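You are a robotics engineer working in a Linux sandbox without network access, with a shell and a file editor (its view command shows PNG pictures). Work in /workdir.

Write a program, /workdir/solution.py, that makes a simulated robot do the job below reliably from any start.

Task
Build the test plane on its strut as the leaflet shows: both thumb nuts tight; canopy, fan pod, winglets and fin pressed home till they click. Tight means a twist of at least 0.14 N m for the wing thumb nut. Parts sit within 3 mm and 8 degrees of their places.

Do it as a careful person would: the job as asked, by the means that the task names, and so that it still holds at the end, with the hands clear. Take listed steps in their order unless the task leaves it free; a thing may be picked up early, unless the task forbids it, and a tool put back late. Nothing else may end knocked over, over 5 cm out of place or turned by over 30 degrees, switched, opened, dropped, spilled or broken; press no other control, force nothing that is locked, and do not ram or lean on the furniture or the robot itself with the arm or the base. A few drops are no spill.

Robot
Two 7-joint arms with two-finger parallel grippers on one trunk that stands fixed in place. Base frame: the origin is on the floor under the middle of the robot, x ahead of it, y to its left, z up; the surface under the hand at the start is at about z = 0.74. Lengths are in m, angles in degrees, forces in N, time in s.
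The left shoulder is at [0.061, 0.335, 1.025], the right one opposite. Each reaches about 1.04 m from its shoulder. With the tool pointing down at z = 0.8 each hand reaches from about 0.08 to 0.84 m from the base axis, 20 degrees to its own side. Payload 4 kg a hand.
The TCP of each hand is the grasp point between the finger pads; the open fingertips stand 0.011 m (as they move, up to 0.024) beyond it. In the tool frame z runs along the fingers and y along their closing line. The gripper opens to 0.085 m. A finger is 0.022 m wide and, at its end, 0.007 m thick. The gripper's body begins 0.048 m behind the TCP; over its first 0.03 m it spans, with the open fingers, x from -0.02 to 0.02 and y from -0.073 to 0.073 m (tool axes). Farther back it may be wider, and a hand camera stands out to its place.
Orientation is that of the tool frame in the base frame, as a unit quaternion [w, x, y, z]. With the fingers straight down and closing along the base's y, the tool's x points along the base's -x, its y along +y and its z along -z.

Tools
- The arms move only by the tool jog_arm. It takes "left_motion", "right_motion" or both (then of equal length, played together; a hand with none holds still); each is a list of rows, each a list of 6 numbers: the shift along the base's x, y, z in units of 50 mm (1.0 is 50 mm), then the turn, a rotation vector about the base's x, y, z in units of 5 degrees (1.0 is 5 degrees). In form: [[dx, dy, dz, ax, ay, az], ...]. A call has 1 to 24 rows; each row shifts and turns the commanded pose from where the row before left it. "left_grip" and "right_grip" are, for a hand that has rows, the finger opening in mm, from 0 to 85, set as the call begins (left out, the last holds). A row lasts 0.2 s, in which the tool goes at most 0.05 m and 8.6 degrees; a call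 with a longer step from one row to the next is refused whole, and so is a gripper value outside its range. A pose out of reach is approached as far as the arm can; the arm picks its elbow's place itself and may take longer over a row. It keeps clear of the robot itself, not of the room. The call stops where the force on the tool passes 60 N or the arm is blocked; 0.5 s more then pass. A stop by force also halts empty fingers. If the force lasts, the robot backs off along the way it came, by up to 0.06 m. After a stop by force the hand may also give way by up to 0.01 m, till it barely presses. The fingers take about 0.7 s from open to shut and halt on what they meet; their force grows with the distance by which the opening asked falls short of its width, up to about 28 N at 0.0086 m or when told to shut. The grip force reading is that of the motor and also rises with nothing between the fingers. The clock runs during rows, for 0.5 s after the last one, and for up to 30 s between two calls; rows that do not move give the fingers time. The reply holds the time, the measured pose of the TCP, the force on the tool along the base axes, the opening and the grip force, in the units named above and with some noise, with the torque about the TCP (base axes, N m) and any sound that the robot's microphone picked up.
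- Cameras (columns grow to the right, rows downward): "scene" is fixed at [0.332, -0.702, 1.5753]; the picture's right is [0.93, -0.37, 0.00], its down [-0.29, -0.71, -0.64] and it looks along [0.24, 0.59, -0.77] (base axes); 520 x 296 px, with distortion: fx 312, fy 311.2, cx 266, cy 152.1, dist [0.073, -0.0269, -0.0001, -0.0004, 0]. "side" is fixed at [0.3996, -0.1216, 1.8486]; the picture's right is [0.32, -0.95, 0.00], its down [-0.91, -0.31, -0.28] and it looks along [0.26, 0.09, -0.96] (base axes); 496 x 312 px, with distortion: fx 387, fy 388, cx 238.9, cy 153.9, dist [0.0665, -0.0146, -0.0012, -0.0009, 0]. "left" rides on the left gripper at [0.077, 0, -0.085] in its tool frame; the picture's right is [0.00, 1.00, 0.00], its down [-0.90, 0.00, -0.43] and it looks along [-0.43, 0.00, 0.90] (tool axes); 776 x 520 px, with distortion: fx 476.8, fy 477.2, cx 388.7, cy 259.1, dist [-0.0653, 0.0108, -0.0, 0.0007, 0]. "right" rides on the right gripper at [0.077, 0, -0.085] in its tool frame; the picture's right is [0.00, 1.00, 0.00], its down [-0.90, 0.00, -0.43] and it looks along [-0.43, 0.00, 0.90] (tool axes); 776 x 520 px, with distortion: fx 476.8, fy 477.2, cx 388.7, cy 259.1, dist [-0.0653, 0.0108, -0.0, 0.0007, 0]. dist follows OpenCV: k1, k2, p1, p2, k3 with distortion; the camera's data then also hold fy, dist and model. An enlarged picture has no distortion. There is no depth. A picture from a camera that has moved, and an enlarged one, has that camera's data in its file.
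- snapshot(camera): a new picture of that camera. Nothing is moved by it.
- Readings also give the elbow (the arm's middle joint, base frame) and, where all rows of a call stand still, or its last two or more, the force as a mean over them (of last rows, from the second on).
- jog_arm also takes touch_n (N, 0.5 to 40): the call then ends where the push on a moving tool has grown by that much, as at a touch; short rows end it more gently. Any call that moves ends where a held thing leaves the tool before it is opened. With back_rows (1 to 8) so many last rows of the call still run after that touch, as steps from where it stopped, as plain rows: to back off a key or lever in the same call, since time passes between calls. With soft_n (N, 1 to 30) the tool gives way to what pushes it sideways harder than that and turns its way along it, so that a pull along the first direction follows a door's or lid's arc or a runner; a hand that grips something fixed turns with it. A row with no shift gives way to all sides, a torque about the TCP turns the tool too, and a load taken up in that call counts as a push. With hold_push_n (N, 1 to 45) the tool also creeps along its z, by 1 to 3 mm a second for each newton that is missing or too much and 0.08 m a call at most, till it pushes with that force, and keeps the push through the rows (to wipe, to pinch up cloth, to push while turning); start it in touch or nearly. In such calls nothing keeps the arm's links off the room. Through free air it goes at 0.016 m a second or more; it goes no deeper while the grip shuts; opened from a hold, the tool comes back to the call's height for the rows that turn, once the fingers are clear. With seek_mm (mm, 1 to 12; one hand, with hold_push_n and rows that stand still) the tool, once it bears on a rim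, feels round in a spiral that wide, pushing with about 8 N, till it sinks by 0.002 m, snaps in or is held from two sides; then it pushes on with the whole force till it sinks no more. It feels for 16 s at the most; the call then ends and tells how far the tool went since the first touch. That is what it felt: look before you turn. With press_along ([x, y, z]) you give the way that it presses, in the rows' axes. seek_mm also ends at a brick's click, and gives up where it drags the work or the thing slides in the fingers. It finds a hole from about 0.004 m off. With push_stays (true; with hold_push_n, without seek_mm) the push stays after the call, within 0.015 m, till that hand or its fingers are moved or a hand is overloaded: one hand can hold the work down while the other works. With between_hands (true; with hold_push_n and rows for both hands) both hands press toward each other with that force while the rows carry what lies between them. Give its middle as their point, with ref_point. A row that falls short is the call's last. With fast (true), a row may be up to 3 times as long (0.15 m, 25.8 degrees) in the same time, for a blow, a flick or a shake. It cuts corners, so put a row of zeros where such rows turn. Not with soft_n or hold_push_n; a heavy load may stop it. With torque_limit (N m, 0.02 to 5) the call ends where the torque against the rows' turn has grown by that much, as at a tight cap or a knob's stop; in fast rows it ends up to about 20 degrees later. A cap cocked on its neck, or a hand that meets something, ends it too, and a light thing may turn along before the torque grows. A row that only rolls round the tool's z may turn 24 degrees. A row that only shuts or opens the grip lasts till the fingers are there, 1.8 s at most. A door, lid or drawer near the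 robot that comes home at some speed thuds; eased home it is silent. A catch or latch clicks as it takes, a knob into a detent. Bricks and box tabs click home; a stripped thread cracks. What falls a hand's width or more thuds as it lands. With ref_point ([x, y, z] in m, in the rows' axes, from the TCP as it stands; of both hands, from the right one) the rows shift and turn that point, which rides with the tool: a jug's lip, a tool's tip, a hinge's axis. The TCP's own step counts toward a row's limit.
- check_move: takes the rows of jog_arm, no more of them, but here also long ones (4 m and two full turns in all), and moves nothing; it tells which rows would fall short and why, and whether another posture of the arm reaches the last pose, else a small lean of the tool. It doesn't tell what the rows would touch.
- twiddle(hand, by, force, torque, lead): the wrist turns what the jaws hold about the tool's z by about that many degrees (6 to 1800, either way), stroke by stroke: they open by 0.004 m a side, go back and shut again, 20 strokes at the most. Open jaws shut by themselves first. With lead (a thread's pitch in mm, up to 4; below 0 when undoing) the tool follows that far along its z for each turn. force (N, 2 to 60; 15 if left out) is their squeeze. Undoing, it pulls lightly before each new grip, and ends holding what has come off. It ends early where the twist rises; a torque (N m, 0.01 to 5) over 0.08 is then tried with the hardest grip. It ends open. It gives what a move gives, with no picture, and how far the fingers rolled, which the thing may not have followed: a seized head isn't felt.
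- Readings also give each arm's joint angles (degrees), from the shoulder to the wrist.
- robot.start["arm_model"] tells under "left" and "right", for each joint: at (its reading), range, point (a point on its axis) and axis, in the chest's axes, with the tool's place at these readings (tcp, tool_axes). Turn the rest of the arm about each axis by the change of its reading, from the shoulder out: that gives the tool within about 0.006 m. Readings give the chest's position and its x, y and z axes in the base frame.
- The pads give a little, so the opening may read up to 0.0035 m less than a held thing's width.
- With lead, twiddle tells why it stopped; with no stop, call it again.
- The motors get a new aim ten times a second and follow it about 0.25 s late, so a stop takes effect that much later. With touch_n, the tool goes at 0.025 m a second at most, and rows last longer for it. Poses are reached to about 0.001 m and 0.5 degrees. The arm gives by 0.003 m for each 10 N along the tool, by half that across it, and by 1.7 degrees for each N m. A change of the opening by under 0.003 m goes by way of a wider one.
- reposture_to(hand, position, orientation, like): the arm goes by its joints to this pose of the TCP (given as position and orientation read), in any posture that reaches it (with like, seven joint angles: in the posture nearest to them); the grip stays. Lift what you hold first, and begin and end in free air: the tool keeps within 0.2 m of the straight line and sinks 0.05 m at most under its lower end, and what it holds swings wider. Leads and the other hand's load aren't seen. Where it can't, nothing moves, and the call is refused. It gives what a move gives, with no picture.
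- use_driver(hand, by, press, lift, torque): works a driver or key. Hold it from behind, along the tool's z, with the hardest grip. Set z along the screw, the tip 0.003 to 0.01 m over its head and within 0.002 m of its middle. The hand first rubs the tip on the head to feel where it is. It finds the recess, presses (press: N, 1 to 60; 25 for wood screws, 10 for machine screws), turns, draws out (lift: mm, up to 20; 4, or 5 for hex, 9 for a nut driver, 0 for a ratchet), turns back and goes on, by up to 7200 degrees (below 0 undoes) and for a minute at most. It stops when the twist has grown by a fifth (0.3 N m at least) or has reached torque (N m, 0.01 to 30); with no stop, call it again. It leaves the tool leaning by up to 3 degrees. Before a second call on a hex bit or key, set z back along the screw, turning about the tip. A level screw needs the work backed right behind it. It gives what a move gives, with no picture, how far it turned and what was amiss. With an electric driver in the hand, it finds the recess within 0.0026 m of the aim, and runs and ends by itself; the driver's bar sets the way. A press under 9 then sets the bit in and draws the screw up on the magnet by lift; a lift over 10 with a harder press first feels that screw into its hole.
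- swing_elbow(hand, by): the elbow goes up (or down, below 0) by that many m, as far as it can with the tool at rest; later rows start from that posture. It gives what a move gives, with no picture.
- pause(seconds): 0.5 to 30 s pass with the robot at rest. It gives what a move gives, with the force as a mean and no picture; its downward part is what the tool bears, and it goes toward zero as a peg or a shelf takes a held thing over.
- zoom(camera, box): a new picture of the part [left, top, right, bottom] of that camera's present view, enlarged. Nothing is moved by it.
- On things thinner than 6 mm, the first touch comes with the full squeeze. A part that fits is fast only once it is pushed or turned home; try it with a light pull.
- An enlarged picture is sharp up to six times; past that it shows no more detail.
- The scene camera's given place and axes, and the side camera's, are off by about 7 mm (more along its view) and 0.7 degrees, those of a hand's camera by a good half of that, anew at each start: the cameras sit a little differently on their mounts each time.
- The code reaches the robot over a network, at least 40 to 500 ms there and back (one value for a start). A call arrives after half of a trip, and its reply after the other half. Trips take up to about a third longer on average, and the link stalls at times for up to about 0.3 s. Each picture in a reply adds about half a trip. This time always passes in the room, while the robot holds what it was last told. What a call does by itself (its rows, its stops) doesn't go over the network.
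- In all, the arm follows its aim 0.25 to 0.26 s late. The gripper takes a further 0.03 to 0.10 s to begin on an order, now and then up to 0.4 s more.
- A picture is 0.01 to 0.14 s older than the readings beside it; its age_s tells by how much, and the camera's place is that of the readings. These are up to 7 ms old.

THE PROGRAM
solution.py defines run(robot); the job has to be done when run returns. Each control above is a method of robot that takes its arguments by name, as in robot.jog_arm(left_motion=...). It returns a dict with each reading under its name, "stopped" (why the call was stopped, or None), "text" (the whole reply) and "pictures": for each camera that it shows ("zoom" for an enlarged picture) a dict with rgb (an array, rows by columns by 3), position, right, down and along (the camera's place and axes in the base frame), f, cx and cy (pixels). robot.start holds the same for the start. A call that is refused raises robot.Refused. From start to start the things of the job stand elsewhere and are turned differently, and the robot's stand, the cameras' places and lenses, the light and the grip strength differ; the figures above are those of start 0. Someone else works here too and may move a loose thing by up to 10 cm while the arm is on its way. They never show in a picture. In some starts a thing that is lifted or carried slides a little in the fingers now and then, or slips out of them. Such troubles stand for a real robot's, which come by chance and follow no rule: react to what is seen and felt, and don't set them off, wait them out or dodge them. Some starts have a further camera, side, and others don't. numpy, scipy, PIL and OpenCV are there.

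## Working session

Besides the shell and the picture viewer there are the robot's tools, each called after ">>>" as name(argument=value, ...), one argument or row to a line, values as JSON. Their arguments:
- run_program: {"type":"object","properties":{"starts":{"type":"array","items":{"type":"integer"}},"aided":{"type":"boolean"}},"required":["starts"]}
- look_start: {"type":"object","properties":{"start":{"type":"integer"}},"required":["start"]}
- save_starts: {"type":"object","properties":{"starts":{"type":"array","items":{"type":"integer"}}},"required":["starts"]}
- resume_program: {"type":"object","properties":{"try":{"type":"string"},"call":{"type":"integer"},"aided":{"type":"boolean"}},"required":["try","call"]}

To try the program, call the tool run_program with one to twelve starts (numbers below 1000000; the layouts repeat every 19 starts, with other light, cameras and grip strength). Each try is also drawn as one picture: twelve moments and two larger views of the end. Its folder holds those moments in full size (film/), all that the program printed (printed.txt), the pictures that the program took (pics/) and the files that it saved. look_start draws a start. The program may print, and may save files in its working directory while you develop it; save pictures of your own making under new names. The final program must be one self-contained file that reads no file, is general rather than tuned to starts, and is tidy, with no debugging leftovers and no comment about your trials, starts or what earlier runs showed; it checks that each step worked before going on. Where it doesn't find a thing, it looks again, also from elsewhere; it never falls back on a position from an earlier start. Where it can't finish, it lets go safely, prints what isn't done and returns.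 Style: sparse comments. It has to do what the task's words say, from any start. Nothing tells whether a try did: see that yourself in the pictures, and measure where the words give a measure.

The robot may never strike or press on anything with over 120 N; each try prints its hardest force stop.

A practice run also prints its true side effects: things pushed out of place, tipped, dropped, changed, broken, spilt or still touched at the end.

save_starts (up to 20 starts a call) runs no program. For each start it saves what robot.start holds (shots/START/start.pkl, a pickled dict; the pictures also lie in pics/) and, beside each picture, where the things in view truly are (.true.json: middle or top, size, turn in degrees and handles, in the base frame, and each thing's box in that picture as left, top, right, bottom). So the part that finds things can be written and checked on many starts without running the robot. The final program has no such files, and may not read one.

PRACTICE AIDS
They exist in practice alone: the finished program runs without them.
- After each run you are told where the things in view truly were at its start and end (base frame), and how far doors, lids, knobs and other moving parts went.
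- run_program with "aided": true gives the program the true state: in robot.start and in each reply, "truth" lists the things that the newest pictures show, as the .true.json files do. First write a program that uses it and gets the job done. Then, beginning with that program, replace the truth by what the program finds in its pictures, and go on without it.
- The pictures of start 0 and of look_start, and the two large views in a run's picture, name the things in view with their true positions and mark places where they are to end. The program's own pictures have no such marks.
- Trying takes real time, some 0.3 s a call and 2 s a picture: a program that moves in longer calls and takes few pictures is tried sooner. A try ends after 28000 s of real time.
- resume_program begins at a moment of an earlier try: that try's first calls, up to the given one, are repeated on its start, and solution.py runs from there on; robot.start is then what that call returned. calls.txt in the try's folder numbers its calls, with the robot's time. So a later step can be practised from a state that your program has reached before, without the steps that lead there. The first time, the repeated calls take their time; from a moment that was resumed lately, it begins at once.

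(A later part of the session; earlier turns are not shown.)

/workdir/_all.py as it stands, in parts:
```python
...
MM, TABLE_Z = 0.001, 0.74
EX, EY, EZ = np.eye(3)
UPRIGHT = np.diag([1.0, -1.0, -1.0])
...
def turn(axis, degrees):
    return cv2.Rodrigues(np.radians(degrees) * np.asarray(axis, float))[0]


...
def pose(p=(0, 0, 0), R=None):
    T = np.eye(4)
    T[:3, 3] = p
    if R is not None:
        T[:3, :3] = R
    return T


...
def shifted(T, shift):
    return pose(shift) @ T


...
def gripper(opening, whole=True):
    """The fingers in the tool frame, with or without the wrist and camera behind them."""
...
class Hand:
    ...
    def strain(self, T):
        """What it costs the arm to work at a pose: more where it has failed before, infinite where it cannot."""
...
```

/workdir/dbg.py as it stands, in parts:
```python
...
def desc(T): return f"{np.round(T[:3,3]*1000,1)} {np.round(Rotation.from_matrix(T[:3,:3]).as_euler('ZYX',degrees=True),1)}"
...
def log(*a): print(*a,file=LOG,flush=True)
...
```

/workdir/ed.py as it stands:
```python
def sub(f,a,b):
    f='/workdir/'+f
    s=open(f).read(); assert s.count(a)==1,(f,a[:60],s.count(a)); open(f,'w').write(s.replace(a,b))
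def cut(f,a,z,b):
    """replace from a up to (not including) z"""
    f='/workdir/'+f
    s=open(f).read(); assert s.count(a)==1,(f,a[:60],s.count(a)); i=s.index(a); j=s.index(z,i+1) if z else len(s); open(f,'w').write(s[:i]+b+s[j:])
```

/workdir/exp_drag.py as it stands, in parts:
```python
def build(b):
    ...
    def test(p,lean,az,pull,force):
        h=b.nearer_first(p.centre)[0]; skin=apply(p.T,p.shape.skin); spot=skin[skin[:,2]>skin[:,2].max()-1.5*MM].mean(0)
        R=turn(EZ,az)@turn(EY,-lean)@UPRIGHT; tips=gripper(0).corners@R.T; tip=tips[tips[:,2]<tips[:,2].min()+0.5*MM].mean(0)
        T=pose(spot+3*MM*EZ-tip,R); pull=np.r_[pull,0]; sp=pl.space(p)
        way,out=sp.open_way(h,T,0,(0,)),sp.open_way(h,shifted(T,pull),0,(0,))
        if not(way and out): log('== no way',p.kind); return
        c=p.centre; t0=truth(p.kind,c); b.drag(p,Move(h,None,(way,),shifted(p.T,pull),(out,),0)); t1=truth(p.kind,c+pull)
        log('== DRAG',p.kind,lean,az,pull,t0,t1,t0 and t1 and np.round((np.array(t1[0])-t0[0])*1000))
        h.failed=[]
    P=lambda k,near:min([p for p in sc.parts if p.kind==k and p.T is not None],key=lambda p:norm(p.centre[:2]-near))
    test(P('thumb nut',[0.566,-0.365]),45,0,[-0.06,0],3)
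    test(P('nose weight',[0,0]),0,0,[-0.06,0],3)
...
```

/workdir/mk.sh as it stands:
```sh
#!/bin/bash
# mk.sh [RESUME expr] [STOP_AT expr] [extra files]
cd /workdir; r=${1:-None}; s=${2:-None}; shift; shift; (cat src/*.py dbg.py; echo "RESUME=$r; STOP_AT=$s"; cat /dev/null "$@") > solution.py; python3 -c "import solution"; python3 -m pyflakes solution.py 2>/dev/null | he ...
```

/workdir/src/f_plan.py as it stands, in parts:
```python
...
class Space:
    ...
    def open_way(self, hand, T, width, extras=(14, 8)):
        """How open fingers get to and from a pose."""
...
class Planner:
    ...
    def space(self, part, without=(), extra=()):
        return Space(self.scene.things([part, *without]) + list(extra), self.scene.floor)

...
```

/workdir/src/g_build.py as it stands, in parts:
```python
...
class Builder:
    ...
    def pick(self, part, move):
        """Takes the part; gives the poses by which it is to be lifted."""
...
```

```bash
cd /workdir && cat src/g_build.py
```

```text
# ---------------------------------------------------------------- the job

NUT_WIDTH, TIGHT = 19.7, 0.2


class Dropped(Trouble):
    """The part has left the fingers."""


class Builder:
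    def __init__(self, robot):
        self.hands = [Hand(robot, side, robot.start) for side in ("left", "right")]
        self.scene = self.planner = None
        self.wide_views, self.tight = [], set()

    # Looking

    def use(self, hand):
        for other in self.hands:
            if other is not hand and norm(other.aim[:3, 3] - other.home[:3, 3]) > 0.02:
                other.travel([other.home])
        return hand

    def nearer_first(self, point):
        return sorted(self.hands, key=lambda hand: norm(point - hand.shoulder))

    def look(self, target, distance, yaw, lean, hands=None, radius=None):
        """A picture of the target from the side `yaw`, or None if no hand gets there."""
        for hand in hands or self.nearer_first(target):
            T = hand.viewpoint(target, distance, yaw, lean)
            if T is None:
                continue
            if self.planner and self.planner.space(None).gap(steps([T, hand.overhead(T)]), gripper(85), 0, 0.01) < 4 * MM:
                continue
            try:
                self.use(hand).travel([T], grip=85)
            except Trouble:
                continue
            if radius:
                return hand.picture(target, radius)
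            self.wide_views.append(hand.picture())
            return self.wide_views[-1]
        return None

    def overviews(self, plane):
        for along, x in ((-0.3, 0.5), (-0.3, 0.77), (0.27, 0.77), (0.27, 0.5)):
            yield np.r_[x, plane[1, 3] + along, TABLE_Z], 0.42, 0, 20

    def survey(self):
        for hand in sorted(self.hands, key=lambda hand: abs(hand.at[1, 3] - hand.shoulder[1])):
            hand.reposture(hand.viewpoint(np.r_[0.62, 0.8 * hand.shoulder[1], TABLE_Z], 0.5, 0, 25.4))
            self.wide_views.append(hand.picture())
        plane = find_fuselage(self.wide_views)
        for y in (0, 0.5, -0.5):
            if plane is None:
                self.look(np.r_[0.62, y, TABLE_Z], 0.42, 0, 20)
                plane = find_fuselage(self.wide_views)
        if plane is None:
            raise Trouble("the fuselage is not to be seen")
        fits, overviews = [], list(self.overviews(plane))
        for hand in self.hands[::-1]:
            for overview in [o for o in overviews if self.nearer_first(o[0])[0] is hand]:
                self.look(*overview)
            for aside in (0, 25, -25):
                for yaw, distance in ((-125, 0.3), (-45, 0.19), (45, 0.3), (125, 0.19)):
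                    self.look(plane[:3, 3], distance, heading(plane[:3, 3] - hand.shoulder) + yaw + aside, 0, [hand])
                fit = calibrate([view for view in self.wide_views if view.mount is hand.mount], plane)
                if fit.score > 0.45:
                    break
            fits.append(fit)
        if min(fit.score for fit in fits) < 0.3:
            raise Trouble("the cameras' pictures do not fit the fuselage")
        plane = shifted(fits[0].T, (fits[1].T - fits[0].T)[:3, 3] / 2)
        for hand, fit in zip(self.hands[::-1], fits):
            hand.offset = (fit.T - plane)[:3, 3] * [1, 1, 0]
            hand.aim = shifted(hand.aim, -hand.offset)
            for view in self.wide_views:
                if view.mount is hand.mount:
                    view.stated = shifted(view.stated, -hand.offset)
        scene = self.scene = Scene(plane, leaflet())
        scene.find_rack(self.wide_views)
        for part in scene.parts[::-1]:
            scene.find_racked(part, self.wide_views)
        for part in scene.parts:
            if part.kind in ASKEW:
                scene.recognise(part, self.wide_views)
        self.map_floor()
        self.planner = Planner(scene, self.hands)

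    def map_floor(self):
        self.scene.floor = Floor(self.wide_views, self.scene.things() + self.scene.traces)

    def lookouts(self, near):
        plane = self.scene.plane
        if near is not None:
            for yaw in (0, 90, -90):
                yield np.r_[near[:2], TABLE_Z], 0.3, yaw, 15 * (not yaw)
        yield from self.overviews(plane)
        for yaw, along in itertools.product((180, 90, -90, 0), (-0.15, 0.1)):
            yield apply(plane, [along, 0, -DECK_HEIGHT]), 0.3, yaw, -15
        for x, along in itertools.product((0.36, 0.92), (-0.45, -0.15, 0.15, 0.4)):
            yield np.r_[x, plane[1, 3] + along, TABLE_Z], 0.36, 0, 20

    def search(self, part):
        """Looks for a lost part where it was last, then everywhere."""
        scene, views, rays, tried, near = self.scene, [], [], [], part.last_seen
        place = self.planner.place_for(part)
        if near is not None and norm((scene.seat(place)[:3, 3] - near)[:2]) < 0.05 and place is self.next_task()[1]:
            self.finish(part, place)
        for view in filter(None, (self.look(*lookout) for lookout in self.lookouts(near) if part.T is None)):
            views.append(view)
            if scene.rack is None:
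                scene.find_rack(views)
            scene.find_racked(part, views)
            if part.T is None and part.kind in PROPPED and not part.fell and len(views) > 1:
                scene.recognise(part, views[-4:])
            latest = scene.rays(part, view)
            for point in scene.sightings(part, latest, rays)[:3]:
                if part.T is None and sum(norm(point - other) < 0.015 for other in tried) < 2:
                    tried.append(point)
                    self.examine(part, point, views)
            rays += latest
        part.sought = part.T is None
        self.map_floor()

    def examine(self, part, point, views):
        """Takes close views of what may be the part."""
        views = best_views(views, part.shape, pose(point - part.shape.middle), self.scene.things([part]), 3)
        score, T = max(itertools.chain(*self.scene.guesses(part, point, views), [(0, None)]), key=lambda guess: guess[0])
        if score > 0.4:
            part.T = T
            views = list(itertools.islice(self.close_views(part, EY, -5, 0.5), 2))
            part.T = None
            if len(views) > 1:
                self.scene.identify(part, point, views)

    def close_views(self, part, side, lean, share=0.7):
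        """Enlarged views of the part, first from one side of it and the opposite one, then from others."""
        others, distance, taken = self.scene.things([part]), 0.2 + 0.6 * part.shape.radius, []
        for more, yaw in itertools.product((0, 15), (0, 180, 25, 155, -25, 205, 60, 120, -60, 240)):
            for hand in self.nearer_first(part.centre):
                T = hand.viewpoint(part.centre, distance, heading(side) + yaw, lean + more)
                if T is None:
                    continue
                hand.lens.stated = T @ CAMERA_IN_TOOL
                if all(angle(hand.lens.T[:3, 2], view.T[:3, 2]) > 25 for view in taken) and \
                        shown_share(hand.lens, part.shape, part.T, others) > share:
                    view = self.look(part.centre, distance, heading(side) + yaw, lean + more, [hand], part.shape.radius + 0.01)
                    if view:
                        taken.append(view)
                        yield view
                        break

    def study(self, part):
        """Sees from its flanks which end of the canopy slopes more, or how a wing or tailplane leans."""
        scene, canopy, views = self.scene, part.kind == "canopy", []
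        for view in self.close_views(part, part.T[:3, int(canopy)], -25 if canopy else -5):
            views.append(view)
            if canopy or len(views) > 1:
                best, other = scene.either_end(part, part.T, views, [2, 1.5, 1, 0.7] if canopy else [6, 4, 3, 2, 1.5, 1, 0.7])
                if best.score < 0.3:
                    part.lose(part.centre)
                    raise Trouble(f"the {part.kind} has moved")
                if best.score > other.score + 0.08 / len(views) or not canopy:
                    scene.settle(part, best.T, views)
                    part.studied = True
                    return

    def find_top(self, part):
        """Sees by its label which way up a fallen brick is."""
        for view in self.close_views(part, part.T[:3, 2] + 0.01 * EX, -25 * (abs(part.T[2, 2]) < 0.7)):
            for T, other in itertools.permutations(part.T @ twin for twin in twins(part.kind)):
                label = find_edges(view, LABELS[part.kind], T, 0.7 * MM, self.scene.things([part]))
                if label and len(label["at"]) > 10 and unit(view.T[:3, 3] - part.centre) @ T[:3, 2] > 0.5:
                    part.T, part.studied = T if label["strength"].mean() > 0.4 else other, True
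                    return

    # Handling

    def carry(self, hand, width, way_in, way_out=()):
        try:
            hand.travel(way_in, way_out)
        finally:
            self.still_held(hand, width)

    def still_held(self, hand, width):
        if hand.opening < max(1.5, width / 2 - 3) or "left the tool" in (hand.reply["stopped"] or ""):
            raise Dropped("a part slipped out of the fingers")

    def leave(self, hand, way):
        """Opens the fingers and withdraws them."""
        hand.grip(max(way.opening, hand.opening + 7))
        shift = (hand.at - way.poses[0])[:3, 3]
        hand.follow([(hand.within_reach(shifted(T, shift)), 20 * MM) for T in way.poses[1:]])

    def pick(self, part, move):
        """Takes the part; gives the poses by which it is to be lifted."""
        hand, (way, out), planned, grasp = self.use(move.hand), move.pick, part.T, move.grasp
        hand.travel(way.poses[-1:], grip=way.opening)
        if not self.scene.check(part, hand.picture(part.centre, part.shape.radius + 0.02)):
            part.lose(part.centre)
            raise Trouble(f"the {part.kind} has moved")
        distance, turning = apart(planned, part.T)
        if distance > 4 * MM or turning > 5:
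            raise Trouble(f"the {part.kind} lies otherwise than planned")
        goal, *poses = [hand.within_reach(part.T @ inv(planned) @ T, 3 * MM) for T in way.poses]
        gap = self.scene.floor.gap_under(apply(goal, gripper(round(grasp.width)).corners))
        flat = apply(part.T, part.shape.corners)[:, 2].max() < TABLE_Z + 11 * MM
        goal = shifted(goal, EZ * np.clip((0.4 - 0.8 * flat) * MM - gap, -2 * MM * flat, 2 * MM))
        near = shifted(goal, 5 * MM * unit((poses[0] - goal)[:3, 3]))
        if hand.follow([(T, 8 * MM) for T in poses[-2::-1] + [near]], rest=0, touch_n=4):
            if hand.line(goal, 2.5 * MM, rest=0, touch_n=4):
                hand.home_in(goal, 1.1 * MM)
        reached = apart(hand.at, goal)[0] < 3 * MM
        if reached:
            hand.jog([STILL] * 3, 0)
        widths = [grasp.width] if grasp.square else [grasp.width + 3] + [pinch.width for pinch in PINCHES[part.kind]]
        wedge = 6 * (part.kind in PLATES and grasp.width > 5)
        if not reached or not max(1.5, min(widths) - 3.5 - 1.5 * wedge) < hand.opening < widths[0] + 3 + wedge:
            hand.failed.append(goal)
            hand.grip(way.opening)
            hand.follow([(T, 20 * MM) for T in poses])
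            part.lose(part.centre)
            raise Trouble(f"the fingers missed the {part.kind}")
        shift = (hand.at - out.poses[0])[:3, 3]
        return [hand.within_reach(pose(T[:3, 3] + shift, hand.aim[:3, :3]), 3 * MM) for T in out.poses[1:]]

    def in_hand(self, hand, part, view, margin=0.25):
        """The held part's pose in the tool frame. It is taken to have slid if that fits the view better by the margin."""
        axes, closing, T = np.kron(np.eye(2), hand.at[:3, :3]), hand.at[:3, 1], hand.at @ part.hold
        slack = axes * [1.5e-3, 5e-4, 2e-4, 0.004, 0.05 if part.kind in PROPPED else 0.01, 0.004]
        starts = [shifted(T, closing * y * MM) for y in (0, 1, -1)]
        if part.kind in PLATES and hand.opening > 8:
            # Held by its edges, a plate settles along their wedge and turns in its own plane.
            wedge = T[:3, 2] - closing * (closing @ T[:3, 2])
            starts += [shifted(T, wedge * along * MM) for along in (3, -3, -6, -9, -12)]
            slack = np.c_[slack, np.r_[wedge, 0, 0, 0] * 1.5e-3, np.r_[0, 0, 0, T[:3, 1]] * 0.05]
        firm = max((fit_edges([view], part.shape, start, slack, [2.5, 1.5, 1, 0.7, 0.5]) for start in starts),
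                   key=lambda fit: fit.score - 10 * apart(fit.T, T)[0])
        T = shifted(T, closing * (closing @ (firm.T - T)[:3, 3]))
        starts = [shifted(T, -EZ * drop * MM) for drop in (0, 4, 8)]
        starts += [turned(T, turn(closing, a), hand.at[:3, 3]) for a in (10, -10, 20, -20)]
        slack = np.c_[axes * [5e-4, 5e-4, 5e-4, 0.006, 0.1, 0.006], 3e-3 * np.eye(6)[2]]
        slid = max((fit_edges([view], part.shape, start, slack, [4, 3, 2, 1.5, 1, 0.7, 0.5]) for start in starts),
                   key=lambda fit: fit.score * min(fit.count, 40))
        return inv(hand.at) @ (slid if slid.score > max(firm.score + margin, 0.7) and slid.count >= 25 else firm).T

    def lower(self, part, move):
        """Sets the held part down at the move's goal."""
        hand, goal = move.hand, move.goal @ inv(part.hold)
        if hand.line(shifted(goal, 6 * MM * EZ), 5 * MM, rest=0, touch_n=2):
            hand.line(shifted(goal, -2 * MM * EZ), 1.5 * MM, touch_n=1.5)
        self.still_held(hand, move.grasp.width)
        self.leave(hand, move.put[0])
        self.scene.settle(part, move.landing, [], part.depth)
        view = hand.picture(part.centre, part.shape.radius + 0.03)
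        if not (move.grasp.square and apart(move.goal, move.landing)[1] < 30 and self.scene.check(part, view)):
            studied, before = part.studied, part.T
            part.lose(part.centre)
            if not part.fell and part.kind in ASKEW:
                self.scene.recognise(part, [view])
            if studied and part.kind == "canopy" and part.T is not None:
                half_turn = turned(part.T, turn(EZ, 180), part.centre)
                part.T, part.studied = min(part.T, half_turn, key=lambda T: apart(T, before)[1]), True

    def set_down(self, part, move):
        if move.grasp.square:
            view = move.hand.picture(apply(move.hand.at @ part.hold, part.shape.middle), part.shape.radius + 0.02)
            part.hold = self.in_hand(move.hand, part, view)
        part.depth = 0.0
        self.lower(part, move)

    def aim_at(self, part, place, move, margin):
        """Measures the held part against its place; gives the pose of the tool that seats it, and the way up."""
        hand, scene = move.hand, self.scene
        between = (apply(hand.at @ part.hold, part.shape.middle) + scene.seat(place)[:3, 3]) / 2
        view = hand.picture(between, max(part.shape.radius, 0.04) + 0.02)
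        hold = self.in_hand(hand, part, view, margin)
        seat = shifted(scene.aligned(place, view, [(part.shape, hand.at @ hold)]) @ place.T, place.short * EZ) @ move.offset
        return seat @ inv(hold), seat[:3, 2]

    def insert(self, part, place, move):
        """Brings the held part into its place and pushes it home."""
        hand, travel = move.hand, place.depth - place.short
        for attempt, margin in enumerate((0.25 - 0.15 * part.fell, 0.03, 1, 0.03)):
            goal, up = self.aim_at(part, place, move, margin)
            for feel in (False, True):
                hand.line(shifted(goal, (travel + 2.5 * MM) * up), 10 * MM, rest=0, touch_n=8)
                self.still_held(hand, move.grasp.width)
                hand.line(shifted(goal, -2 * MM * up * (not place.short)), 2.5 * MM, touch_n=4)
                self.still_held(hand, move.grasp.width)
                if feel and (hand.at - goal)[:3, 3] @ up > (2 * MM if place.clicks else 0.6 * travel) and not self.clicked():
                    hand.push(-up, 8, seek_mm=2.5)
                    self.still_held(hand, move.grasp.width)
                height = (hand.at - goal)[:3, 3] @ up
                if height < 0.6 * travel or self.clicked():
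                    self.push_till_click(hand, -up, (10, 16) if place.clicks else (8,) * int(height > 1.5 * MM))
                    if self.clicked() or not place.clicks or (attempt and feel):
                        return
            hand.line(hand.within_reach(shifted(goal, (travel + 15 * MM) * EZ), 3 * MM), 10 * MM, touch_n=12)
            self.still_held(hand, move.grasp.width)
        raise Trouble(f"the {part.kind} does not go into its place")

    def mount(self, part, place, move):
        for hand in self.hands:
            hand.heard = []
        self.insert(part, place, move)
        self.leave(move.hand, move.put[0])
        if not self.finish(part, place, heading(move.offset[:3, 0]), move.hand):
            raise Trouble(f"the {part.kind} is not home")

    def clicked(self):
        return any("snap" in hand.heard for hand in self.hands)

    def push_till_click(self, hand, direction, forces):
        start = hand.at
        for force in forces:
            if not self.clicked() and (hand.at - start)[:3, 3] @ direction < 0.012:
                hand.push(direction, force)

    def over(self, point, opening):
        """The hand that gets its fingertips to the point with the least lean, and its pose."""
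        options = []
        for hand, tilt in itertools.product(self.hands, np.arange(0, 25, 0.5)):
            arm = point - hand.shoulder
            R = turn(unit(cross(arm, EZ)), tilt) @ turn(EZ, heading(arm)) @ UPRIGHT
            T = pose(point - tip_beyond(opening) * MM * R[:, 2], R)
            options.append((hand.strain(T) + tilt, hand, T))
        return min(options, key=lambda option: option[0])[1:]

    def press(self, point):
        """Presses on the point with the fingertips until there is a click."""
        hand, T = self.over(point, 1)
        self.use(hand).travel([hand.within_reach(shifted(T, 12 * MM * EZ), 3 * MM)], grip=1)
        if not hand.line(shifted(T, -4 * MM * EZ), 2 * MM, touch_n=2):
            self.push_till_click(hand, -EZ, (10, 18, 26))
        hand.line(hand.within_reach(shifted(hand.at, 0.05 * EZ)))

    def finish(self, part, place, spin=0, hand=None):
        """Makes sure that a part that was let go at its place is home; tells whether it is."""
        T = shifted(self.scene.seat(place), EZ * place.short * (part.kind == "thumb nut")) @ pose(R=turn(EZ, spin))
        home = (place.clicks and self.clicked()) or self.sits(part, place, T, hand)
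        if place.clicks:
            if not self.clicked() and part.T is not None:
                self.press(apply(part.T, np.array(place.press) * MM))
            home = self.clicked()
            if home:
                self.scene.settle(part, T, [], place.depth)
        if home:
            self.scene.fill(place, part)
            for hand in self.hands:
                hand.heard, hand.failed = [], []
        return home

    def sits(self, part, place, T, hand=None):
        """Measures the part against its base, first from where the hand is; tells whether it is at T."""
        self.scene.settle(part, T, [], place.depth)
        first = [hand.picture(part.centre, max(part.shape.radius, 0.04) + 0.02)] if hand else []
        best = None
        for view in itertools.chain(first, itertools.islice(self.close_views(part, T[:3, 1], 0, 0.3), 2)):
            found = self.scene.in_place(part, place, view)
            best = found if found is not None else best
            if found is not None and apart(found, T)[0] < 2.2 * MM and angle(found[:3, 2], T[:3, 2]) < 6:
                part.T = found
                return True
        part.T = best
        if best is None:
            part.lose(T[:3, 3])
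        return False

    def shift(self, part, place, move):
        hand, width = move.hand, move.grasp.width
        way_out = self.pick(part, move)
        start, hold = part.T, inv(hand.at) @ part.T
        if move.grasp.square:
            hold = turned(hold, swing(hold[:3, :3] @ move.grasp.T[:3, 1], EY), np.zeros(3))
            hold = shifted(hold, -EY * (hold @ move.grasp.T)[1, 3])
        part.T, part.hold = None, hold
        try:
            try:
                self.carry(hand, width, move.put[1].poses[:0:-1], way_out)
                if move.offset is None:
                    self.set_down(part, move)
                else:
                    self.mount(part, place, move)
            except Dropped:
                raise
            except Trouble:
                hand.failed.append(move.put[0].poses[0])
                if hand.holding:
                    self.carry(hand, width, move.pick[1].poses[:0:-1])
                    self.lower(part, Move(hand, move.grasp, move.pick, start, move.pick, 0))
                raise
        except Trouble as trouble:
            if hand.holding:
                if not isinstance(trouble, Dropped):
                    self.let_go(hand)
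                part.lose(hand.at[:3, 3])
                part.fell, hand.holding = True, False
            raise

    def drag(self, part, move):
        hand, (way,), (out,) = self.use(move.hand), move.pick, move.put
        part.lose(apply(move.goal, part.shape.middle))
        hand.travel(way.poses[-1:], grip=1)
        hand.failed.append(way.poses[0])
        if hand.follow([(T, 8 * MM) for T in way.poses[-2::-1]], touch_n=4) or apart(hand.at, way.poses[0])[0] < 4 * MM:
            hand.push(-EZ, 3)
            hand.line(shifted(hand.aim, (out.poses[0] - way.poses[0])[:3, 3]), 5 * MM, hold_push_n=3, press_along=[0, 0, -1])
            hand.aim = hand.at
            way = out
        hand.follow([(T, 10 * MM) for T in way.poses], touch_n=10)

    def let_go(self, hand):
        """Lowers what the hand holds until it touches, and leaves it there."""
        hand.line(shifted(hand.aim, EZ * (TABLE_Z - hand.aim[2, 3])), 10 * MM, touch_n=2)
        hand.grip(hand.opening + 12)
        hand.line(hand.overhead(hand.at))

    def tighten(self, place):
        nut, seat = self.scene.filled[place], self.scene.seat(place)
        height = max((nut.T - seat)[2, 3], 0)
        hand, T = self.over(seat[:3, 3] + (5.5 * MM + height) * EZ, NUT_WIDTH)
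        low = shifted(T, -height * EZ)
        wide, light, tight = NUT_WIDTH + 6.5, NUT_WIDTH - 3.5, False
        back = low @ pose(R=turn(EZ, -90))
        self.use(hand).travel([hand.within_reach(shifted(back, 0.035 * EZ))], grip=wide + 4)
        if not hand.line(shifted(back, height * EZ), 5 * MM, touch_n=4):
            hand.line(hand.within_reach(shifted(back, 0.06 * EZ)))
            raise Trouble("the fingers do not get round the thumb nut")
        for stroke in range(30):
            hand.home_in(shifted(back, height * EZ), 0.9 * MM)
            if not hand.roll(180, light, torque_limit=0.06) or stroke > 14:
                hand.grip(wide)
                hand.line(shifted(low, height * EZ))
                tight = hand.twist(TIGHT)
            height = max(height - THREAD_PITCH / 2, 0)
            if tight:
                break
            hand.roll(-90 - (heading((inv(low) @ hand.aim)[:3, 0]) + 135) % 360 + 135, wide)
        hand.line(hand.within_reach(shifted(hand.at, 0.06 * EZ)))
        if not (self.sits(nut, place, seat, hand) and tight):
            if nut.T is None:
                self.scene.empty(place)
            raise Trouble("a thumb nut does not get tight")
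        self.tight.add(place)

    def step(self, place):
        """One move towards filling the place."""
        scene = self.scene
        parts = [p for p in scene.parts if p.kind == place.kind and not p.mounted]
        for part in scene.parts:
            if part.T is None and (not part.sought or part is parts[0] and all(p.T is None for p in parts)):
                self.search(part)
        if place in scene.filled:
            return
        part = next((p for p in parts if p.T is not None), None)
        if part is None:
            raise Trouble(f"the {place.kind} is not to be found")
        doubtful = part.kind == "canopy" or (part.kind in LABELS and part.fell)
        if not part.studied and (doubtful or part.kind in PROPPED):
            (self.find_top if part.kind in LABELS else self.study)(part)
        choice = (part, self.planner.relay(part, place)) if doubtful and not part.studied else self.planner.choose(place)
        if not choice or not choice[1]:
            part.lose(part.centre)
            raise Trouble(f"no way to take the {place.kind}")
        if choice[1].grasp:
            self.shift(choice[0], place, choice[1])
        else:
            self.drag(*choice)

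    def next_task(self):
        nuts = [place for place in self.scene.places if place.kind == "thumb nut"]
        for place in self.scene.places:
            if place not in self.scene.filled:
                return self.step, place
            for nut in nuts[::-1] if place is nuts[-1] else ():
                if nut not in self.tight:
                    return self.tighten, nut
        return None

    def build(self):
        tries = collections.Counter()
        while task := self.next_task():
            tries[task] += 1
            if tries[task] > 14:
                raise Trouble(f"the {task[1].kind} does not get done")
            try:
                task[0](task[1])
            except Trouble as trouble:
                print("Trying again:", trouble)

    def not_done(self):
        places = self.scene.places if self.scene else leaflet()
        missing = [f"{place.kind} not mounted" for place in places if not self.scene or place not in self.scene.filled]
        return missing + ["thumb nut not tight" for place in places if place.kind == "thumb nut" and place not in self.tight]


def run(robot):
    builder = Builder(robot)
    try:
        builder.survey()
        builder.build()
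    except (Trouble, robot.Refused) as error:
        print("Giving up:", error)
    for hand in builder.hands:
        try:
            hand.travel([hand.home])
        except Trouble as trouble:
            print("Not withdrawn:", trouble)
    print("Not done: " + ", ".join(builder.not_done()) if builder.not_done() else "The test plane is built.")
```

```bash
cd /workdir && cat dbg.py party.py allplan.sh
```

```text
# ======== development only
import pickle, os, time, glob, sys, traceback
from PIL import Image
def desc(T): return f"{np.round(T[:3,3]*1000,1)} {np.round(Rotation.from_matrix(T[:3,:3]).as_euler('ZYX',degrees=True),1)}"
np.set_printoptions(suppress=True,linewidth=200)
FAILS=collections.Counter(); MOST_FAILS=3; LOG=None; TRUTH=[None]; NC=[0]; NP=[0]; TT=[0]
def log(*a): print(*a,file=LOG,flush=True)
class Wrap:
    def __init__(s,r): s.r=r; s.start=r.start; s.Refused=r.Refused
    def __getattr__(s,n):
        f=getattr(s.r,n)
        def g(**k):
            try: r=f(**k)
            except s.Refused as e: log('!! REFUSED',n,k if n!='jog_arm' else '',e); raise
            NC[0]+=1
            if n in('snapshot','zoom'): TRUTH[0]=r.get('truth'); return r
            side=k.get('hand') or ('left' if 'left_motion' in k else 'right'); TT[0]=r['t']
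            ex=[l for l in r['text'].split('\n') if not l.startswith(('left_','right_','chest','t:','left j','right j'))]
            ex=[l.replace('the commanded pose is now the measured one','').replace("the commanded pose now lies on the row's line, as far along as the tool got",'').replace('the force on the tool changed by as much as was asked','TOUCH') for l in ex]
            o={a:(len(b) if 'motion' in a else np.round(b,2).tolist() if a!='hand' else '') for a,b in k.items() if a not in('like','orientation','position','hand')}
            w,x,y,z=r[side+'_orientation']; R=Rotation.from_quat([x,y,z,w]).as_matrix()
            log(f"#{NC[0]} t{r['t']:.0f} {n[:4]} {side[0]}",' '.join(f"{a.split('_')[-1] if a.startswith(side) else a}={b}" for a,b in o.items()),'->',np.round(np.array(r[side+'_position'])*1000,1),f"tilt{angle(R[:,2],-EZ):.0f}",'F',r[side+'_ft_force'],f"w{r[side+'_grip_width']*1000:.1f}",'J',np.round(r[side+'_joint angles'])[[2,6]],*ex)
            return r
        return g
_picture=Hand.picture
def picture(self,target=None,radius=0.0):
    v=_picture(self,target,radius); NP[0]+=1; v.name=f'v{NC[0]:03d}'
    Image.fromarray(v.rgb).save(v.name+'.jpg',quality=93)
    pickle.dump(dict(position=v.stated[:3,3],right=v.stated[:3,0],down=v.stated[:3,1],along=v.stated[:3,2],f=v.f[0],fy=v.f[1],cx=v.c[0],cy=v.c[1],dist=v.dist,mount=v.mount.copy(),tool=self.at,opening=self.opening,side=self.side,truth=TRUTH[0]),open(v.name+'.pk','wb'))
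    log(f'#{NC[0]} picture',v.name,'zoom' if target is not None else 'wide'); return v
Hand.picture=picture
_fit=fit_edges; FITS=[]
def kind_of(shape): return next((k for k,s in SHAPES.items() if s is shape),'fuselage' if shape is FUSELAGE else 'rack' if shape is RACK else 'joined')
def fit_edges(views,shape,T,*a,**k):
    f=_fit(views,shape,T,*a,**k); who=[sys._getframe(i).f_code.co_name for i in (1,2,3)]
    if who[0]=='<genexpr>' and who[1]=='in_hand' or who[0] in('rated','attempt'): return f
    if 'recognise' not in who and 'find_rack' not in who and len(views):
        d=inv(T)@f.T
        log('   fit',who[who[0]=='refit'],kind_of(shape),f'score {f.score:.2f} n{f.count}','moved',np.round(d[:3,3]*1000,1),np.round(rotvec(d[:3,:3]),1))
        FITS.append((views[0].name,kind_of(shape),T,f.T,who[who[0]=='refit'])); pickle.dump(FITS,open('fits.pk','wb'))
    return f
_like=likeness
def likeness(*a,**k):
    r=_like(*a,**k)
    if sys._getframe(1).f_code.co_name in('check','in_place','find_racked'): log('   alike',round(r[0],2),round(r[1]/MM**2))
    return r
_rec=Scene.recognise
def recognise(self,part,views,*a,**k):
    t=time.process_time(); r=_rec(self,part,views,*a,**k); log('  recognise',part.kind,len(views),a,k,part.T is not None and desc(part.T),f'{time.process_time()-t:.1f}s'); return r
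Scene.recognise=recognise
_sg=Scene.sightings
def sightings(self,part,rays,earlier):
    r=_sg(self,part,rays,earlier); log('  sightings',part.kind,len(rays),len(earlier),[np.round(p*1000).tolist() for p in r[:4]],'true',truth_of(part.kind,part.last_seen if part.last_seen is not None else EZ)); return r
Scene.sightings=sightings
_gu=Scene.guesses
def guesses(self,part,point,views):
    t=time.process_time(); r=_gu(self,part,point,views); log('  guesses',np.round(point*1000),[[round(float(s),2) for s,_ in x[:2]] for x in r],f'{time.process_time()-t:.1f}s'); return r
Scene.guesses=guesses
_id=Scene.identify
def identify(self,part,point,views):
    t=time.process_time(); _id(self,part,point,views); t=time.process_time()-t; ok=part.T is not None; gs=[pose(point-part.shape.middle)]; T=part.T if ok else gs[0]
    pickle.dump(dict(kind=part.kind,index=self.parts.index(part),point=point,guesses=gs,views=[v.name for v in views],T=part.T,things=[(kind_of(s),P) for s,P in self.things([part])]),open(f'ident{NC[0]:03d}.pk','wb'))
    f=_fit(views,part.shape,T,np.full(6,1e-6),[0.7],self.things([part])); c=apply(T,part.shape.middle)
    log('== FOUND' if ok else '!! NOT IDENTIFIED',part.kind,np.round(c*1000,1),'up',np.round(T[2,:3],2),f'tilt {angle(T[:3,2],EZ):.0f} score {f.score:.2f} alike {_like(self.sights(part,views,c[2]),part.shape,T,False)[0]:.2f} {t:.1f}s','true',truth_of(part.kind,c))
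Scene.identify=identify
_ft=Builder.find_top
def find_top(self,part):
    _ft(self,part); log('== TOP',part.studied,np.round(part.T[2,:3],2),truth_of(part.kind,part.centre))
Builder.find_top=find_top
_fin=Builder.finish
def finish(self,part,place,*a,**k):
    r=_fin(self,part,place,*a,**k); log('== DONE' if r else '!! NOT DONE',part.kind); return r
Builder.finish=finish
_pr=Builder.press
def press(self,point): log('== PRESS'); return _pr(self,point)
Builder.press=press
_shift=Builder.shift
def shift(self,part,place,move):
    t=lambda w:f"{angle(w.poses[0][:3,2],-EZ):.0f}"
    log('== MOVE',part.kind,move.hand.side,'relay' if move.offset is None else 'mount',f'w{move.grasp.width:.0f} sq{move.grasp.square} tilt {t(move.pick[0])}/{t(move.put[0])} cost {move.cost:.1f} from',desc(part.T),'to',desc(move.goal))
    try: return _shift(self,part,place,move)
    except Trouble as e: log('!! TROUBLE',e); raise
Builder.shift=shift
_ver=Builder.sits
def sits(self,part,place,*a,**k):
    r=_ver(self,part,place,*a,**k)
    log('== SITS' if r else '!! NOT SITS',part.kind,part.T is not None and desc(inv(self.scene.seat(place))@part.T),truth_of(part.kind,self.scene.seat(place)[:3,3])); return r
Builder.sits=sits
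TRUE_NAMES={'battery':'flight battery','servo':'tail servo','wing':'main wing','fin':'tail fin','thumb nut':'wing thumb nut'}
def truth_of(kind,near):
    ts=[t for t in TRUTH[0] or [] if t['name']==TRUE_NAMES.get(kind,kind)]
    if not ts: return None
    t=min(ts,key=lambda t:norm(np.array(t['centre'])-near)); return t['centre'],t['yaw'],t['tilt']
_inh=Builder.in_hand
def in_hand(self,hand,part,view,*a):
    hold=part.hold; h=_inh(self,hand,part,view,*a); d=h@inv(hold); c=apply(hold,part.shape.middle); slid=abs((apply(d,c)-c)[2])>0.6*MM or (norm(rotvec(d[:3,:3]))>3.5)
    t=truth_of(part.kind,apply(hand.at,c)); e=t and (np.round((apply(inv(hand.at),np.array(t[0])-hand.offset)-c)*1000,1).tolist(),t[2],round(angle((hand.at@hold)[:3,2],EZ)))
    log('   hold',part.kind,'!! SLID' if slid else '',np.round((apply(d,c)-c)*1000,1),np.round(rotvec(d[:3,:3]),1),'true',e)
    FITS.append((view.name,part.kind,hand.at@hold,hand.at@h,'in_hand'))
    return h
Builder.in_hand=in_hand
def save(b):
    sc=b.scene; ix=lambda p:sc.parts.index(p)
    pickle.dump(dict(plane=sc.plane,rack=sc.rack,floor=(sc.floor.bare,sc.floor.top.astype(np.float16)),parts=[{k:v for k,v in p.__dict__.items() if k not in('shape','views')} for p in sc.parts],filled={sc.places.index(pl):ix(p) for pl,p in sc.filled.items()},tight=[sc.places.index(p) for p in b.tight],hands=[(h.mount,h.offset,h.aim) for h in b.hands],traces=[(kind_of(s),T) for s,T in sc.traces]),open(f'state{NC[0]:03d}.pk','wb'))
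    log('-- state',NC[0])
_step=Builder.step
def step(self,place):
    if STOP_AT and place.kind==STOP_AT: raise SystemExit
    save(self)
    try: return _step(self,place)
    except Trouble as e:
        log('!! step',e); FAILS[place]+=1+2*('not to be found' in str(e))
        if FAILS[place]>=MOST_FAILS: give_up(self,place)
        raise
Builder.step=step
def give_up(b,place): raise SystemExit
_tighten=Builder.tighten
def tighten(self,place):
    save(self); log('== TIGHTEN')
    try: return _tighten(self,place)
    except Trouble as e:
        log('!! tighten',e); FAILS[place]+=1
        if FAILS[place]>=MOST_FAILS: raise SystemExit
        raise
Builder.tighten=tighten
def restore(b,path):
    d=pickle.load(open(path,'rb')); sc=b.scene=Scene(d['plane'],leaflet()); sc.rack=d['rack']
    sc.floor=Floor([],[]); sc.floor.bare=d['floor'][0]; sc.floor.top=np.where(d['floor'][1]<0.745,TABLE_Z,d['floor'][1].astype(float))
    for p,x in zip(sc.parts,d['parts']): p.__dict__.update(x)
    sc.filled={sc.places[i]:sc.parts[j] for i,j in d['filled'].items()}; b.tight={sc.places[i] for i in d['tight']}
    sc.traces=[(SHAPES[k],T) for k,T in d['traces']]
    for h,(m,o,a) in zip(b.hands,d['hands']): h.mount[:]=m; h.offset=o; h.take(h.reply); h.aim=h.at
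    b.planner=Planner(sc,b.hands); b.map_floor=lambda:None
import builtins
def print(*a,**k):
    if a and a[0]=='Trying again:': return
    builtins.print(*a,**k)
_run=run; _init=Hand.__init__
def run(robot):
    global LOG
    LOG=open('log.txt','w'); robot=Wrap(robot)
    if RESUME:
        folder,call=RESUME; NC[0]=call
        st=pickle.load(open(f"/workdir/shots/{int(folder.split('start')[1])%19}/start.pkl",'rb'))
        Hand.__init__=lambda s,r,side,start:_init(s,r,side,st)
        Builder.survey=lambda b:restore(b,f'/workdir/runs/{folder}/state{call:03d}.pk')
    try: _run(robot)
    except SystemExit: print('stopped on purpose')
    except Exception: log(traceback.format_exc()); print(traceback.format_exc()[-600:])
    print('sim time',TT[0],'calls',NC[0],'pictures',NP[0],'cpu',round(time.process_time()))
import random
MOST_FAILS=4; DROPPED=set(); CUR=[None]; SKIP={'wing','tailplane'}
_sh2=Builder.shift
def shift(self,part,place,move):
    CUR[0]=part if move.offset is not None or part.kind==place.kind else None
    return _sh2(self,part,place,move)
Builder.shift=shift
_carry=Builder.carry
def carry(self,hand,width,way_in,way_out=()):
    p=CUR[0]
    if p is not None and p not in DROPPED and p.kind not in SKIP and not p.fell and len(way_out):
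        DROPPED.add(p); start,end=hand.overhead(way_out[-1]),hand.overhead(way_in[0]); route=hand.crossing(start,end)
        k=int(random.Random(int(hand.at[0,3]*1e4)).random()*max(len(route)-3,1))
        hand.follow([(T,15*MM) for T in way_out]+[(start,35*MM)]+[(T,48*MM) for T in route[:k]],rest=0)
        hand.follow([(T,48*MM) for T in route[k:k+3]],grip=width+8,rest=0)
        log('== DROP',p.kind,desc(hand.at)); raise Dropped('party')
    return _carry(self,hand,width,way_in,way_out)
Builder.carry=carry
def give_up(b,place):
    log('!! GIVE UP',place.kind)
    if place.kind in SKIP: raise SystemExit
    p=[p for p in b.scene.parts if p.kind==place.kind and not p.mounted]; p=([q for q in p if q.fell] or p)[0]
    if p.T is None: p.T=pose([2,2,0])
    b.scene.fill(place,p); b.tight.add(place)
Builder.tighten=lambda b,place:b.tight.add(place)
python3 -c "import dev"
timeout 560 python3 sim_plan.py 0,1,2,3,4,5,6,7,8 > /tmp/a.txt 2>&1 &
timeout 560 python3 sim_plan.py 9,10,11,12,13,14,15,16,17,18 > /tmp/b.txt 2>&1; wait; cat /tmp/a.txt /tmp/b.txt
```

```bash
cd /workdir && python3 - <<'E'
from ed import *
s=open('exp_drag.py').read()
s=s.replace("""        R=turn(EZ,az)@turn(EY,-lean)@UPRIGHT; tips=gripper(0).corners@R.T; tip=tips[tips[:,2]<tips[:,2].min()+0.5*MM].mean(0)
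        T=pose(spot+3*MM*EZ-tip,R); pull=np.r_[pull,0]; sp=pl.space(p)
        way,out=sp.open_way(h,T,0,(0,)),sp.open_way(h,shifted(T,pull),0,(0,))
        if not(way and out): log('== no way',p.kind); return
""","""        pull=np.r_[pull,0]; sp=pl.space(p)
        for az in az+np.array([0,45,-45,90,-90,135,-135,180]):
            R=turn(EZ,az)@turn(EY,-lean)@UPRIGHT; tips=gripper(0).corners@R.T; tip=tips[tips[:,2]<tips[:,2].min()+0.5*MM].mean(0)
            T=pose(spot+3*MM*EZ-tip,R)
            way,out=sp.open_way(h,T,0,(0,)),sp.open_way(h,shifted(T,pull),0,(0,))
            if way and out and h.strain(T)<np.inf and h.strain(shifted(T,pull))<np.inf: break
        else: log('== no way',p.kind); return
""")
open('exp_drag.py','w').write(s)
E
./mk.sh None None exp_drag.py; nproc; (bash allplan.sh > /tmp/allplan.txt 2>&1 &)
```

```text
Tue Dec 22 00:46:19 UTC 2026
2
```

>>> run_program(
  starts=[38],
  aided=true,
)

```text
start 38: the program ran to its end; ended at 133 s after 53 calls; force stops 0; side effects: none; picture: runs/031_start38/film.png
truly, at the start (base frame, m): nose weight middle [0.581, -0.482, 0.751], turned 27.0 degrees; flight battery middle [0.765, -0.431, 0.755], turned -153.0 degrees; receiver middle [0.858, -0.317, 0.755], turned -164.0 degrees; tail servo middle [0.728, -0.216, 0.755], turned 81.0 degrees; tail servo middle [0.529, -0.205, 0.755], turned -107.0 degrees; main wing middle [0.518, 0.138, 0.752], turned -100.0 degrees; tailplane middle [0.559, 0.302, 0.742], turned -66.0 degrees; aerial middle [0.765, -0.285, 0.776], turned -90.0 degrees; canopy middle [0.795, 0.069, 0.752], turned -122.0 degrees; fan pod middle [0.726, -0.135, 0.763], turned 46.0 degrees; tail fin middle [0.635, -0.287, 0.779], turned -90.0 degrees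; wing thumb nut middle [0.589, 0.039, 0.746], turned 68.0 degrees; wing thumb nut middle [0.566, -0.365, 0.746], turned -115.0 degrees; winglet middle [0.68, -0.289, 0.77], turned -90.0 degrees; winglet middle [0.723, -0.289, 0.77], turned -90.0 degrees
truly, at the end (base frame, m): nose weight middle [0.581, -0.482, 0.751], turned 27.0 degrees; flight battery middle [0.765, -0.431, 0.755], turned -153.0 degrees; receiver middle [0.858, -0.317, 0.755], turned -164.0 degrees; tail servo middle [0.728, -0.216, 0.755], turned 81.0 degrees; tail servo middle [0.529, -0.205, 0.755], turned -107.0 degrees; main wing middle [0.518, 0.138, 0.752], turned -100.0 degrees; tailplane middle [0.559, 0.302, 0.742], turned -66.0 degrees; aerial middle [0.765, -0.285, 0.776], turned -90.0 degrees; canopy middle [0.795, 0.069, 0.752], turned -122.0 degrees; fan pod middle [0.726, -0.135, 0.763], turned 46.0 degrees; tail fin middle [0.635, -0.287, 0.779], turned -90.0 degrees; wing thumb nut middle [0.589, 0.039, 0.746], turned 68.0 degrees; wing thumb nut middle [0.554, -0.364, 0.748], turned -108.0 degrees; winglet middle [0.68, -0.289, 0.77], turned -90.0 degrees; winglet middle [0.723, -0.289, 0.77], turned -90.0 degrees; sensor board middle [0.6, -0.715, 0.761], turned -90.0 degrees
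olution.py", line 2319, in run
    try: _run(robot)
         ~~~~^^^^^^^
  File "solution.py", line 2162, in run
    builder.build()
    ~~~~~~~~~~~~~^^
  File "solution.py", line 2349, in build
    test(P('nose weight',[0,0]),0,0,[-0.06,0],3)
         ~^^^^^^^^^^^^^^^^^^^^^
  File "solution.py", line 2347, in <lambda>
    P=lambda k,near:min([p for p in sc.parts if p.kind==k and p.T is not None],key=lambda p:norm(p.centre[:2]-near))
                    ~~~^^^^^^^^^^^^^^^^^^^^^^^^^^^^^^^^^^^^^^^^^^^^^^^^^^^^^^^^^^^^^^^^^^^^^^^^^^^^^^^^^^^^^^^^^^^^^
ValueError: min() iterable argument is empty

sim time 132.5 calls 53 pictures 16 cpu 24
```

```bash
cd /workdir && tail -32 runs/031_start38/log.txt | cut -c1-250; cat /tmp/allplan.txt
```

```text
  recognise thumb nut 14 () {} [ 566.1 -365.9  740.1] [-0. -0. -0.] 0.4s
#39 t102 jog_ l motion=15 -> [ 299.   330.4 1053.8] tilt0 F [0.3, -0.1, 0.0] w85.2 J [ 7. -1.]
#40 t104 jog_ r motion=7 grip=85.0 -> [ 569.2 -366.8  970.5] tilt15 F [0.5, 0.4, -0.3] w85.0 J [17. 14.]
#41 t105 jog_ r motion=3 -> [ 569.7 -366.8  934.5] tilt15 F [0.2, 0.0, 0.8] w85.0 J [16. 15.]
#42 picture v042 wide
#43 t108 jog_ r motion=9 grip=1.0 -> [ 523.2 -408.   970.3] tilt45 F [-0.2, 0.5, -0.8] w0.0 J [-40. 107.]
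#44 t111 repo r  -> [ 523.2 -407.5  969.9] tilt45 F [0.2, 0.1, -0.3] w0.0 J [ -0. 122.]
#45 t112 jog_ r motion=6 -> [ 523.6 -407.   825.4] tilt45 F [-0.5, -0.6, 0.5] w0.0 J [ -6. 150.]
#46 t116 jog_ r touch_n=4 motion=11 -> [ 559.2 -372.6  778.6] tilt45 F [0.4, -0.3, -0.2] w0.0 J [ -9. 159.]
#47 t118 jog_ r hold_push_n=3 press_along=[-0.0, -0.0, -1.0] motion=6 -> [ 559.5 -372.8  776.3] tilt45 F [-0.1, -0.4, 2.7] w0.0 J [-10. 159.]
#48 t121 jog_ r hold_push_n=3 press_along=[0, 0, -1] motion=14 -> [ 499.6 -372.9  765.4] tilt45 F [0.0, 0.1, -0.1] w0.0 J [ -8. 174.]
#49 t125 jog_ r touch_n=10 motion=11 -> [ 461.9 -407.1  827.1] tilt45 F [0.3, 0.6, -0.3] w0.0 J [ -4. 160.]
#50 t129 jog_ r motion=12 grip=85.0 -> [ 506.9 -367.1  970.1] tilt15 F [0.3, 0.0, 0.1] w85.5 J [30. 19.]
#51 t131 repo r  -> [ 507.9 -365.6  970. ] tilt15 F [-0.2, -0.3, 0.0] w85.5 J [1. 8.]
#52 t132 jog_ r motion=3 -> [ 507.7 -367.7  932.4] tilt15 F [0.3, 0.4, -0.3] w85.5 J [1. 8.]
#53 picture v053 wide
== DRAG thumb nut 45 45 [-0.06  0.    0.  ] ([0.566, -0.365, 0.746], -115.0, 0) ([0.554, -0.364, 0.748], -108.0, 43) [-12.   1.   2.]
Traceback (most recent call last):
  File "solution.py", line 2319, in run
    try: _run(robot)
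         ~~~~^^^^^^^
  File "solution.py", line 2162, in run
    builder.build()
    ~~~~~~~~~~~~~^^
  File "solution.py", line 2349, in build
    test(P('nose weight',[0,0]),0,0,[-0.06,0],3)
         ~^^^^^^^^^^^^^^^^^^^^^
  File "solution.py", line 2347, in <lambda>
    P=lambda k,near:min([p for p in sc.parts if p.kind==k and p.T is not None],key=lambda p:norm(p.centre[:2]-near))
                    ~~~^^^^^^^^^^^^^^^^^^^^^^^^^^^^^^^^^^^^^^^^^^^^^^^^^^^^^^^^^^^^^^^^^^^^^^^^^^^^^^^^^^^^^^^^^^^^^
ValueError: min() iterable argument is empty

0 11s servo r>relay w12 30/30 c1.2 | fan pod r>relay w50 0/0 c1.3 skew | tailplane r w40 15/15 c1.6 | winglet r w22 27/27 c1.8
1 11s receiver r>relay w23 0/0 c1.5 skew | tailplane l w40 20/20 c1.7 | fan pod r>relay w30 0/0 c0.0 | thumb nut r>relay w20 15/15 c0.5 | winglet r w22 27/27 c1.8
2 10s canopy l>relay w38 14/14 c1.9 skew | thumb nut l>relay w20 15/15 c0.5
3 9s thumb nut l>relay w20 0/0 c0.0 | winglet r w4 35/35 c1.6
4 10s receiver r w24 35/35 c1.9 | servo r>relay w32 10/10 c1.5 | tailplane l>relay w40 0/0 c0.6 | thumb nut r>relay w20 0/0 c0.0 | fan pod r>relay w30 0/0 c0.1
5 9s nose weight r>relay w22 10/10 c1.0* | battery r>relay w44 10/10 c0.8 | receiver r>relay w14 5/5 c0.6 | winglet r w22 30/30 c2.0
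6 6s tailplane l>relay w40 0/0 c0.6 | winglet r w22 27/27 c1.8
7 18s servo r>relay w12 40/40 c1.9* | tailplane l>relay w40 10/10 c0.3 | thumb nut r>relay w20 0/0 c0.0 | winglet r w22 25/25 c1.8
8 7s nose weight r>relay w24 30/30 c2.3 skew | tailplane l>relay w40 23/0 c1.6 | winglet l w4 30/30 c1.7
9 6s nose weight r>relay w22 0/0 c0.2
10 18s winglet l w4 30/30 c1.7
11 6s fan pod r>relay w30 10/10 c0.3 | winglet l w4 30/30 c1.7
12 5s battery r w23 30/30 c1.5 | winglet r w22 30/30 c2.0
13 13s thumb nut r>relay w20 0/0 c0.0
14 11s battery r>relay w44 15/15 c2.2* | receiver r>relay w14 0/0 c0.4 | winglet r w4 35/35 c1.6
15 9s servo r>relay w32 15/15 c1.7 | thumb nut r>relay w20 0/0 c0.4 | winglet r w22 27/27 c1.8 | fan pod r>relay w41 15/15 c0.8
16 17s servo r>relay w11 14/14 c4.3 skew | fan pod r>relay w35 10/10 c1.3 skew | winglet r w22 27/27 c1.8
17 4s winglet r w22 27/27 c1.8
18 10s thumb nut l>relay w20 0/0 c0.0 | winglet l w4 30/30 c1.7
```

```bash
cd /workdir && cat >> dbg.py <<'E'
_drag=Builder.drag
def drag(self,part,move):
    log('== DRAG',part.kind,move.hand.side,desc(part.T),'to',desc(move.goal),'tool',desc(move.pick[0].poses[0])); return _drag(self,part,move)
Builder.drag=drag
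E
./mk.sh None None
```

```text
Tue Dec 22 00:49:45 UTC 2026
```

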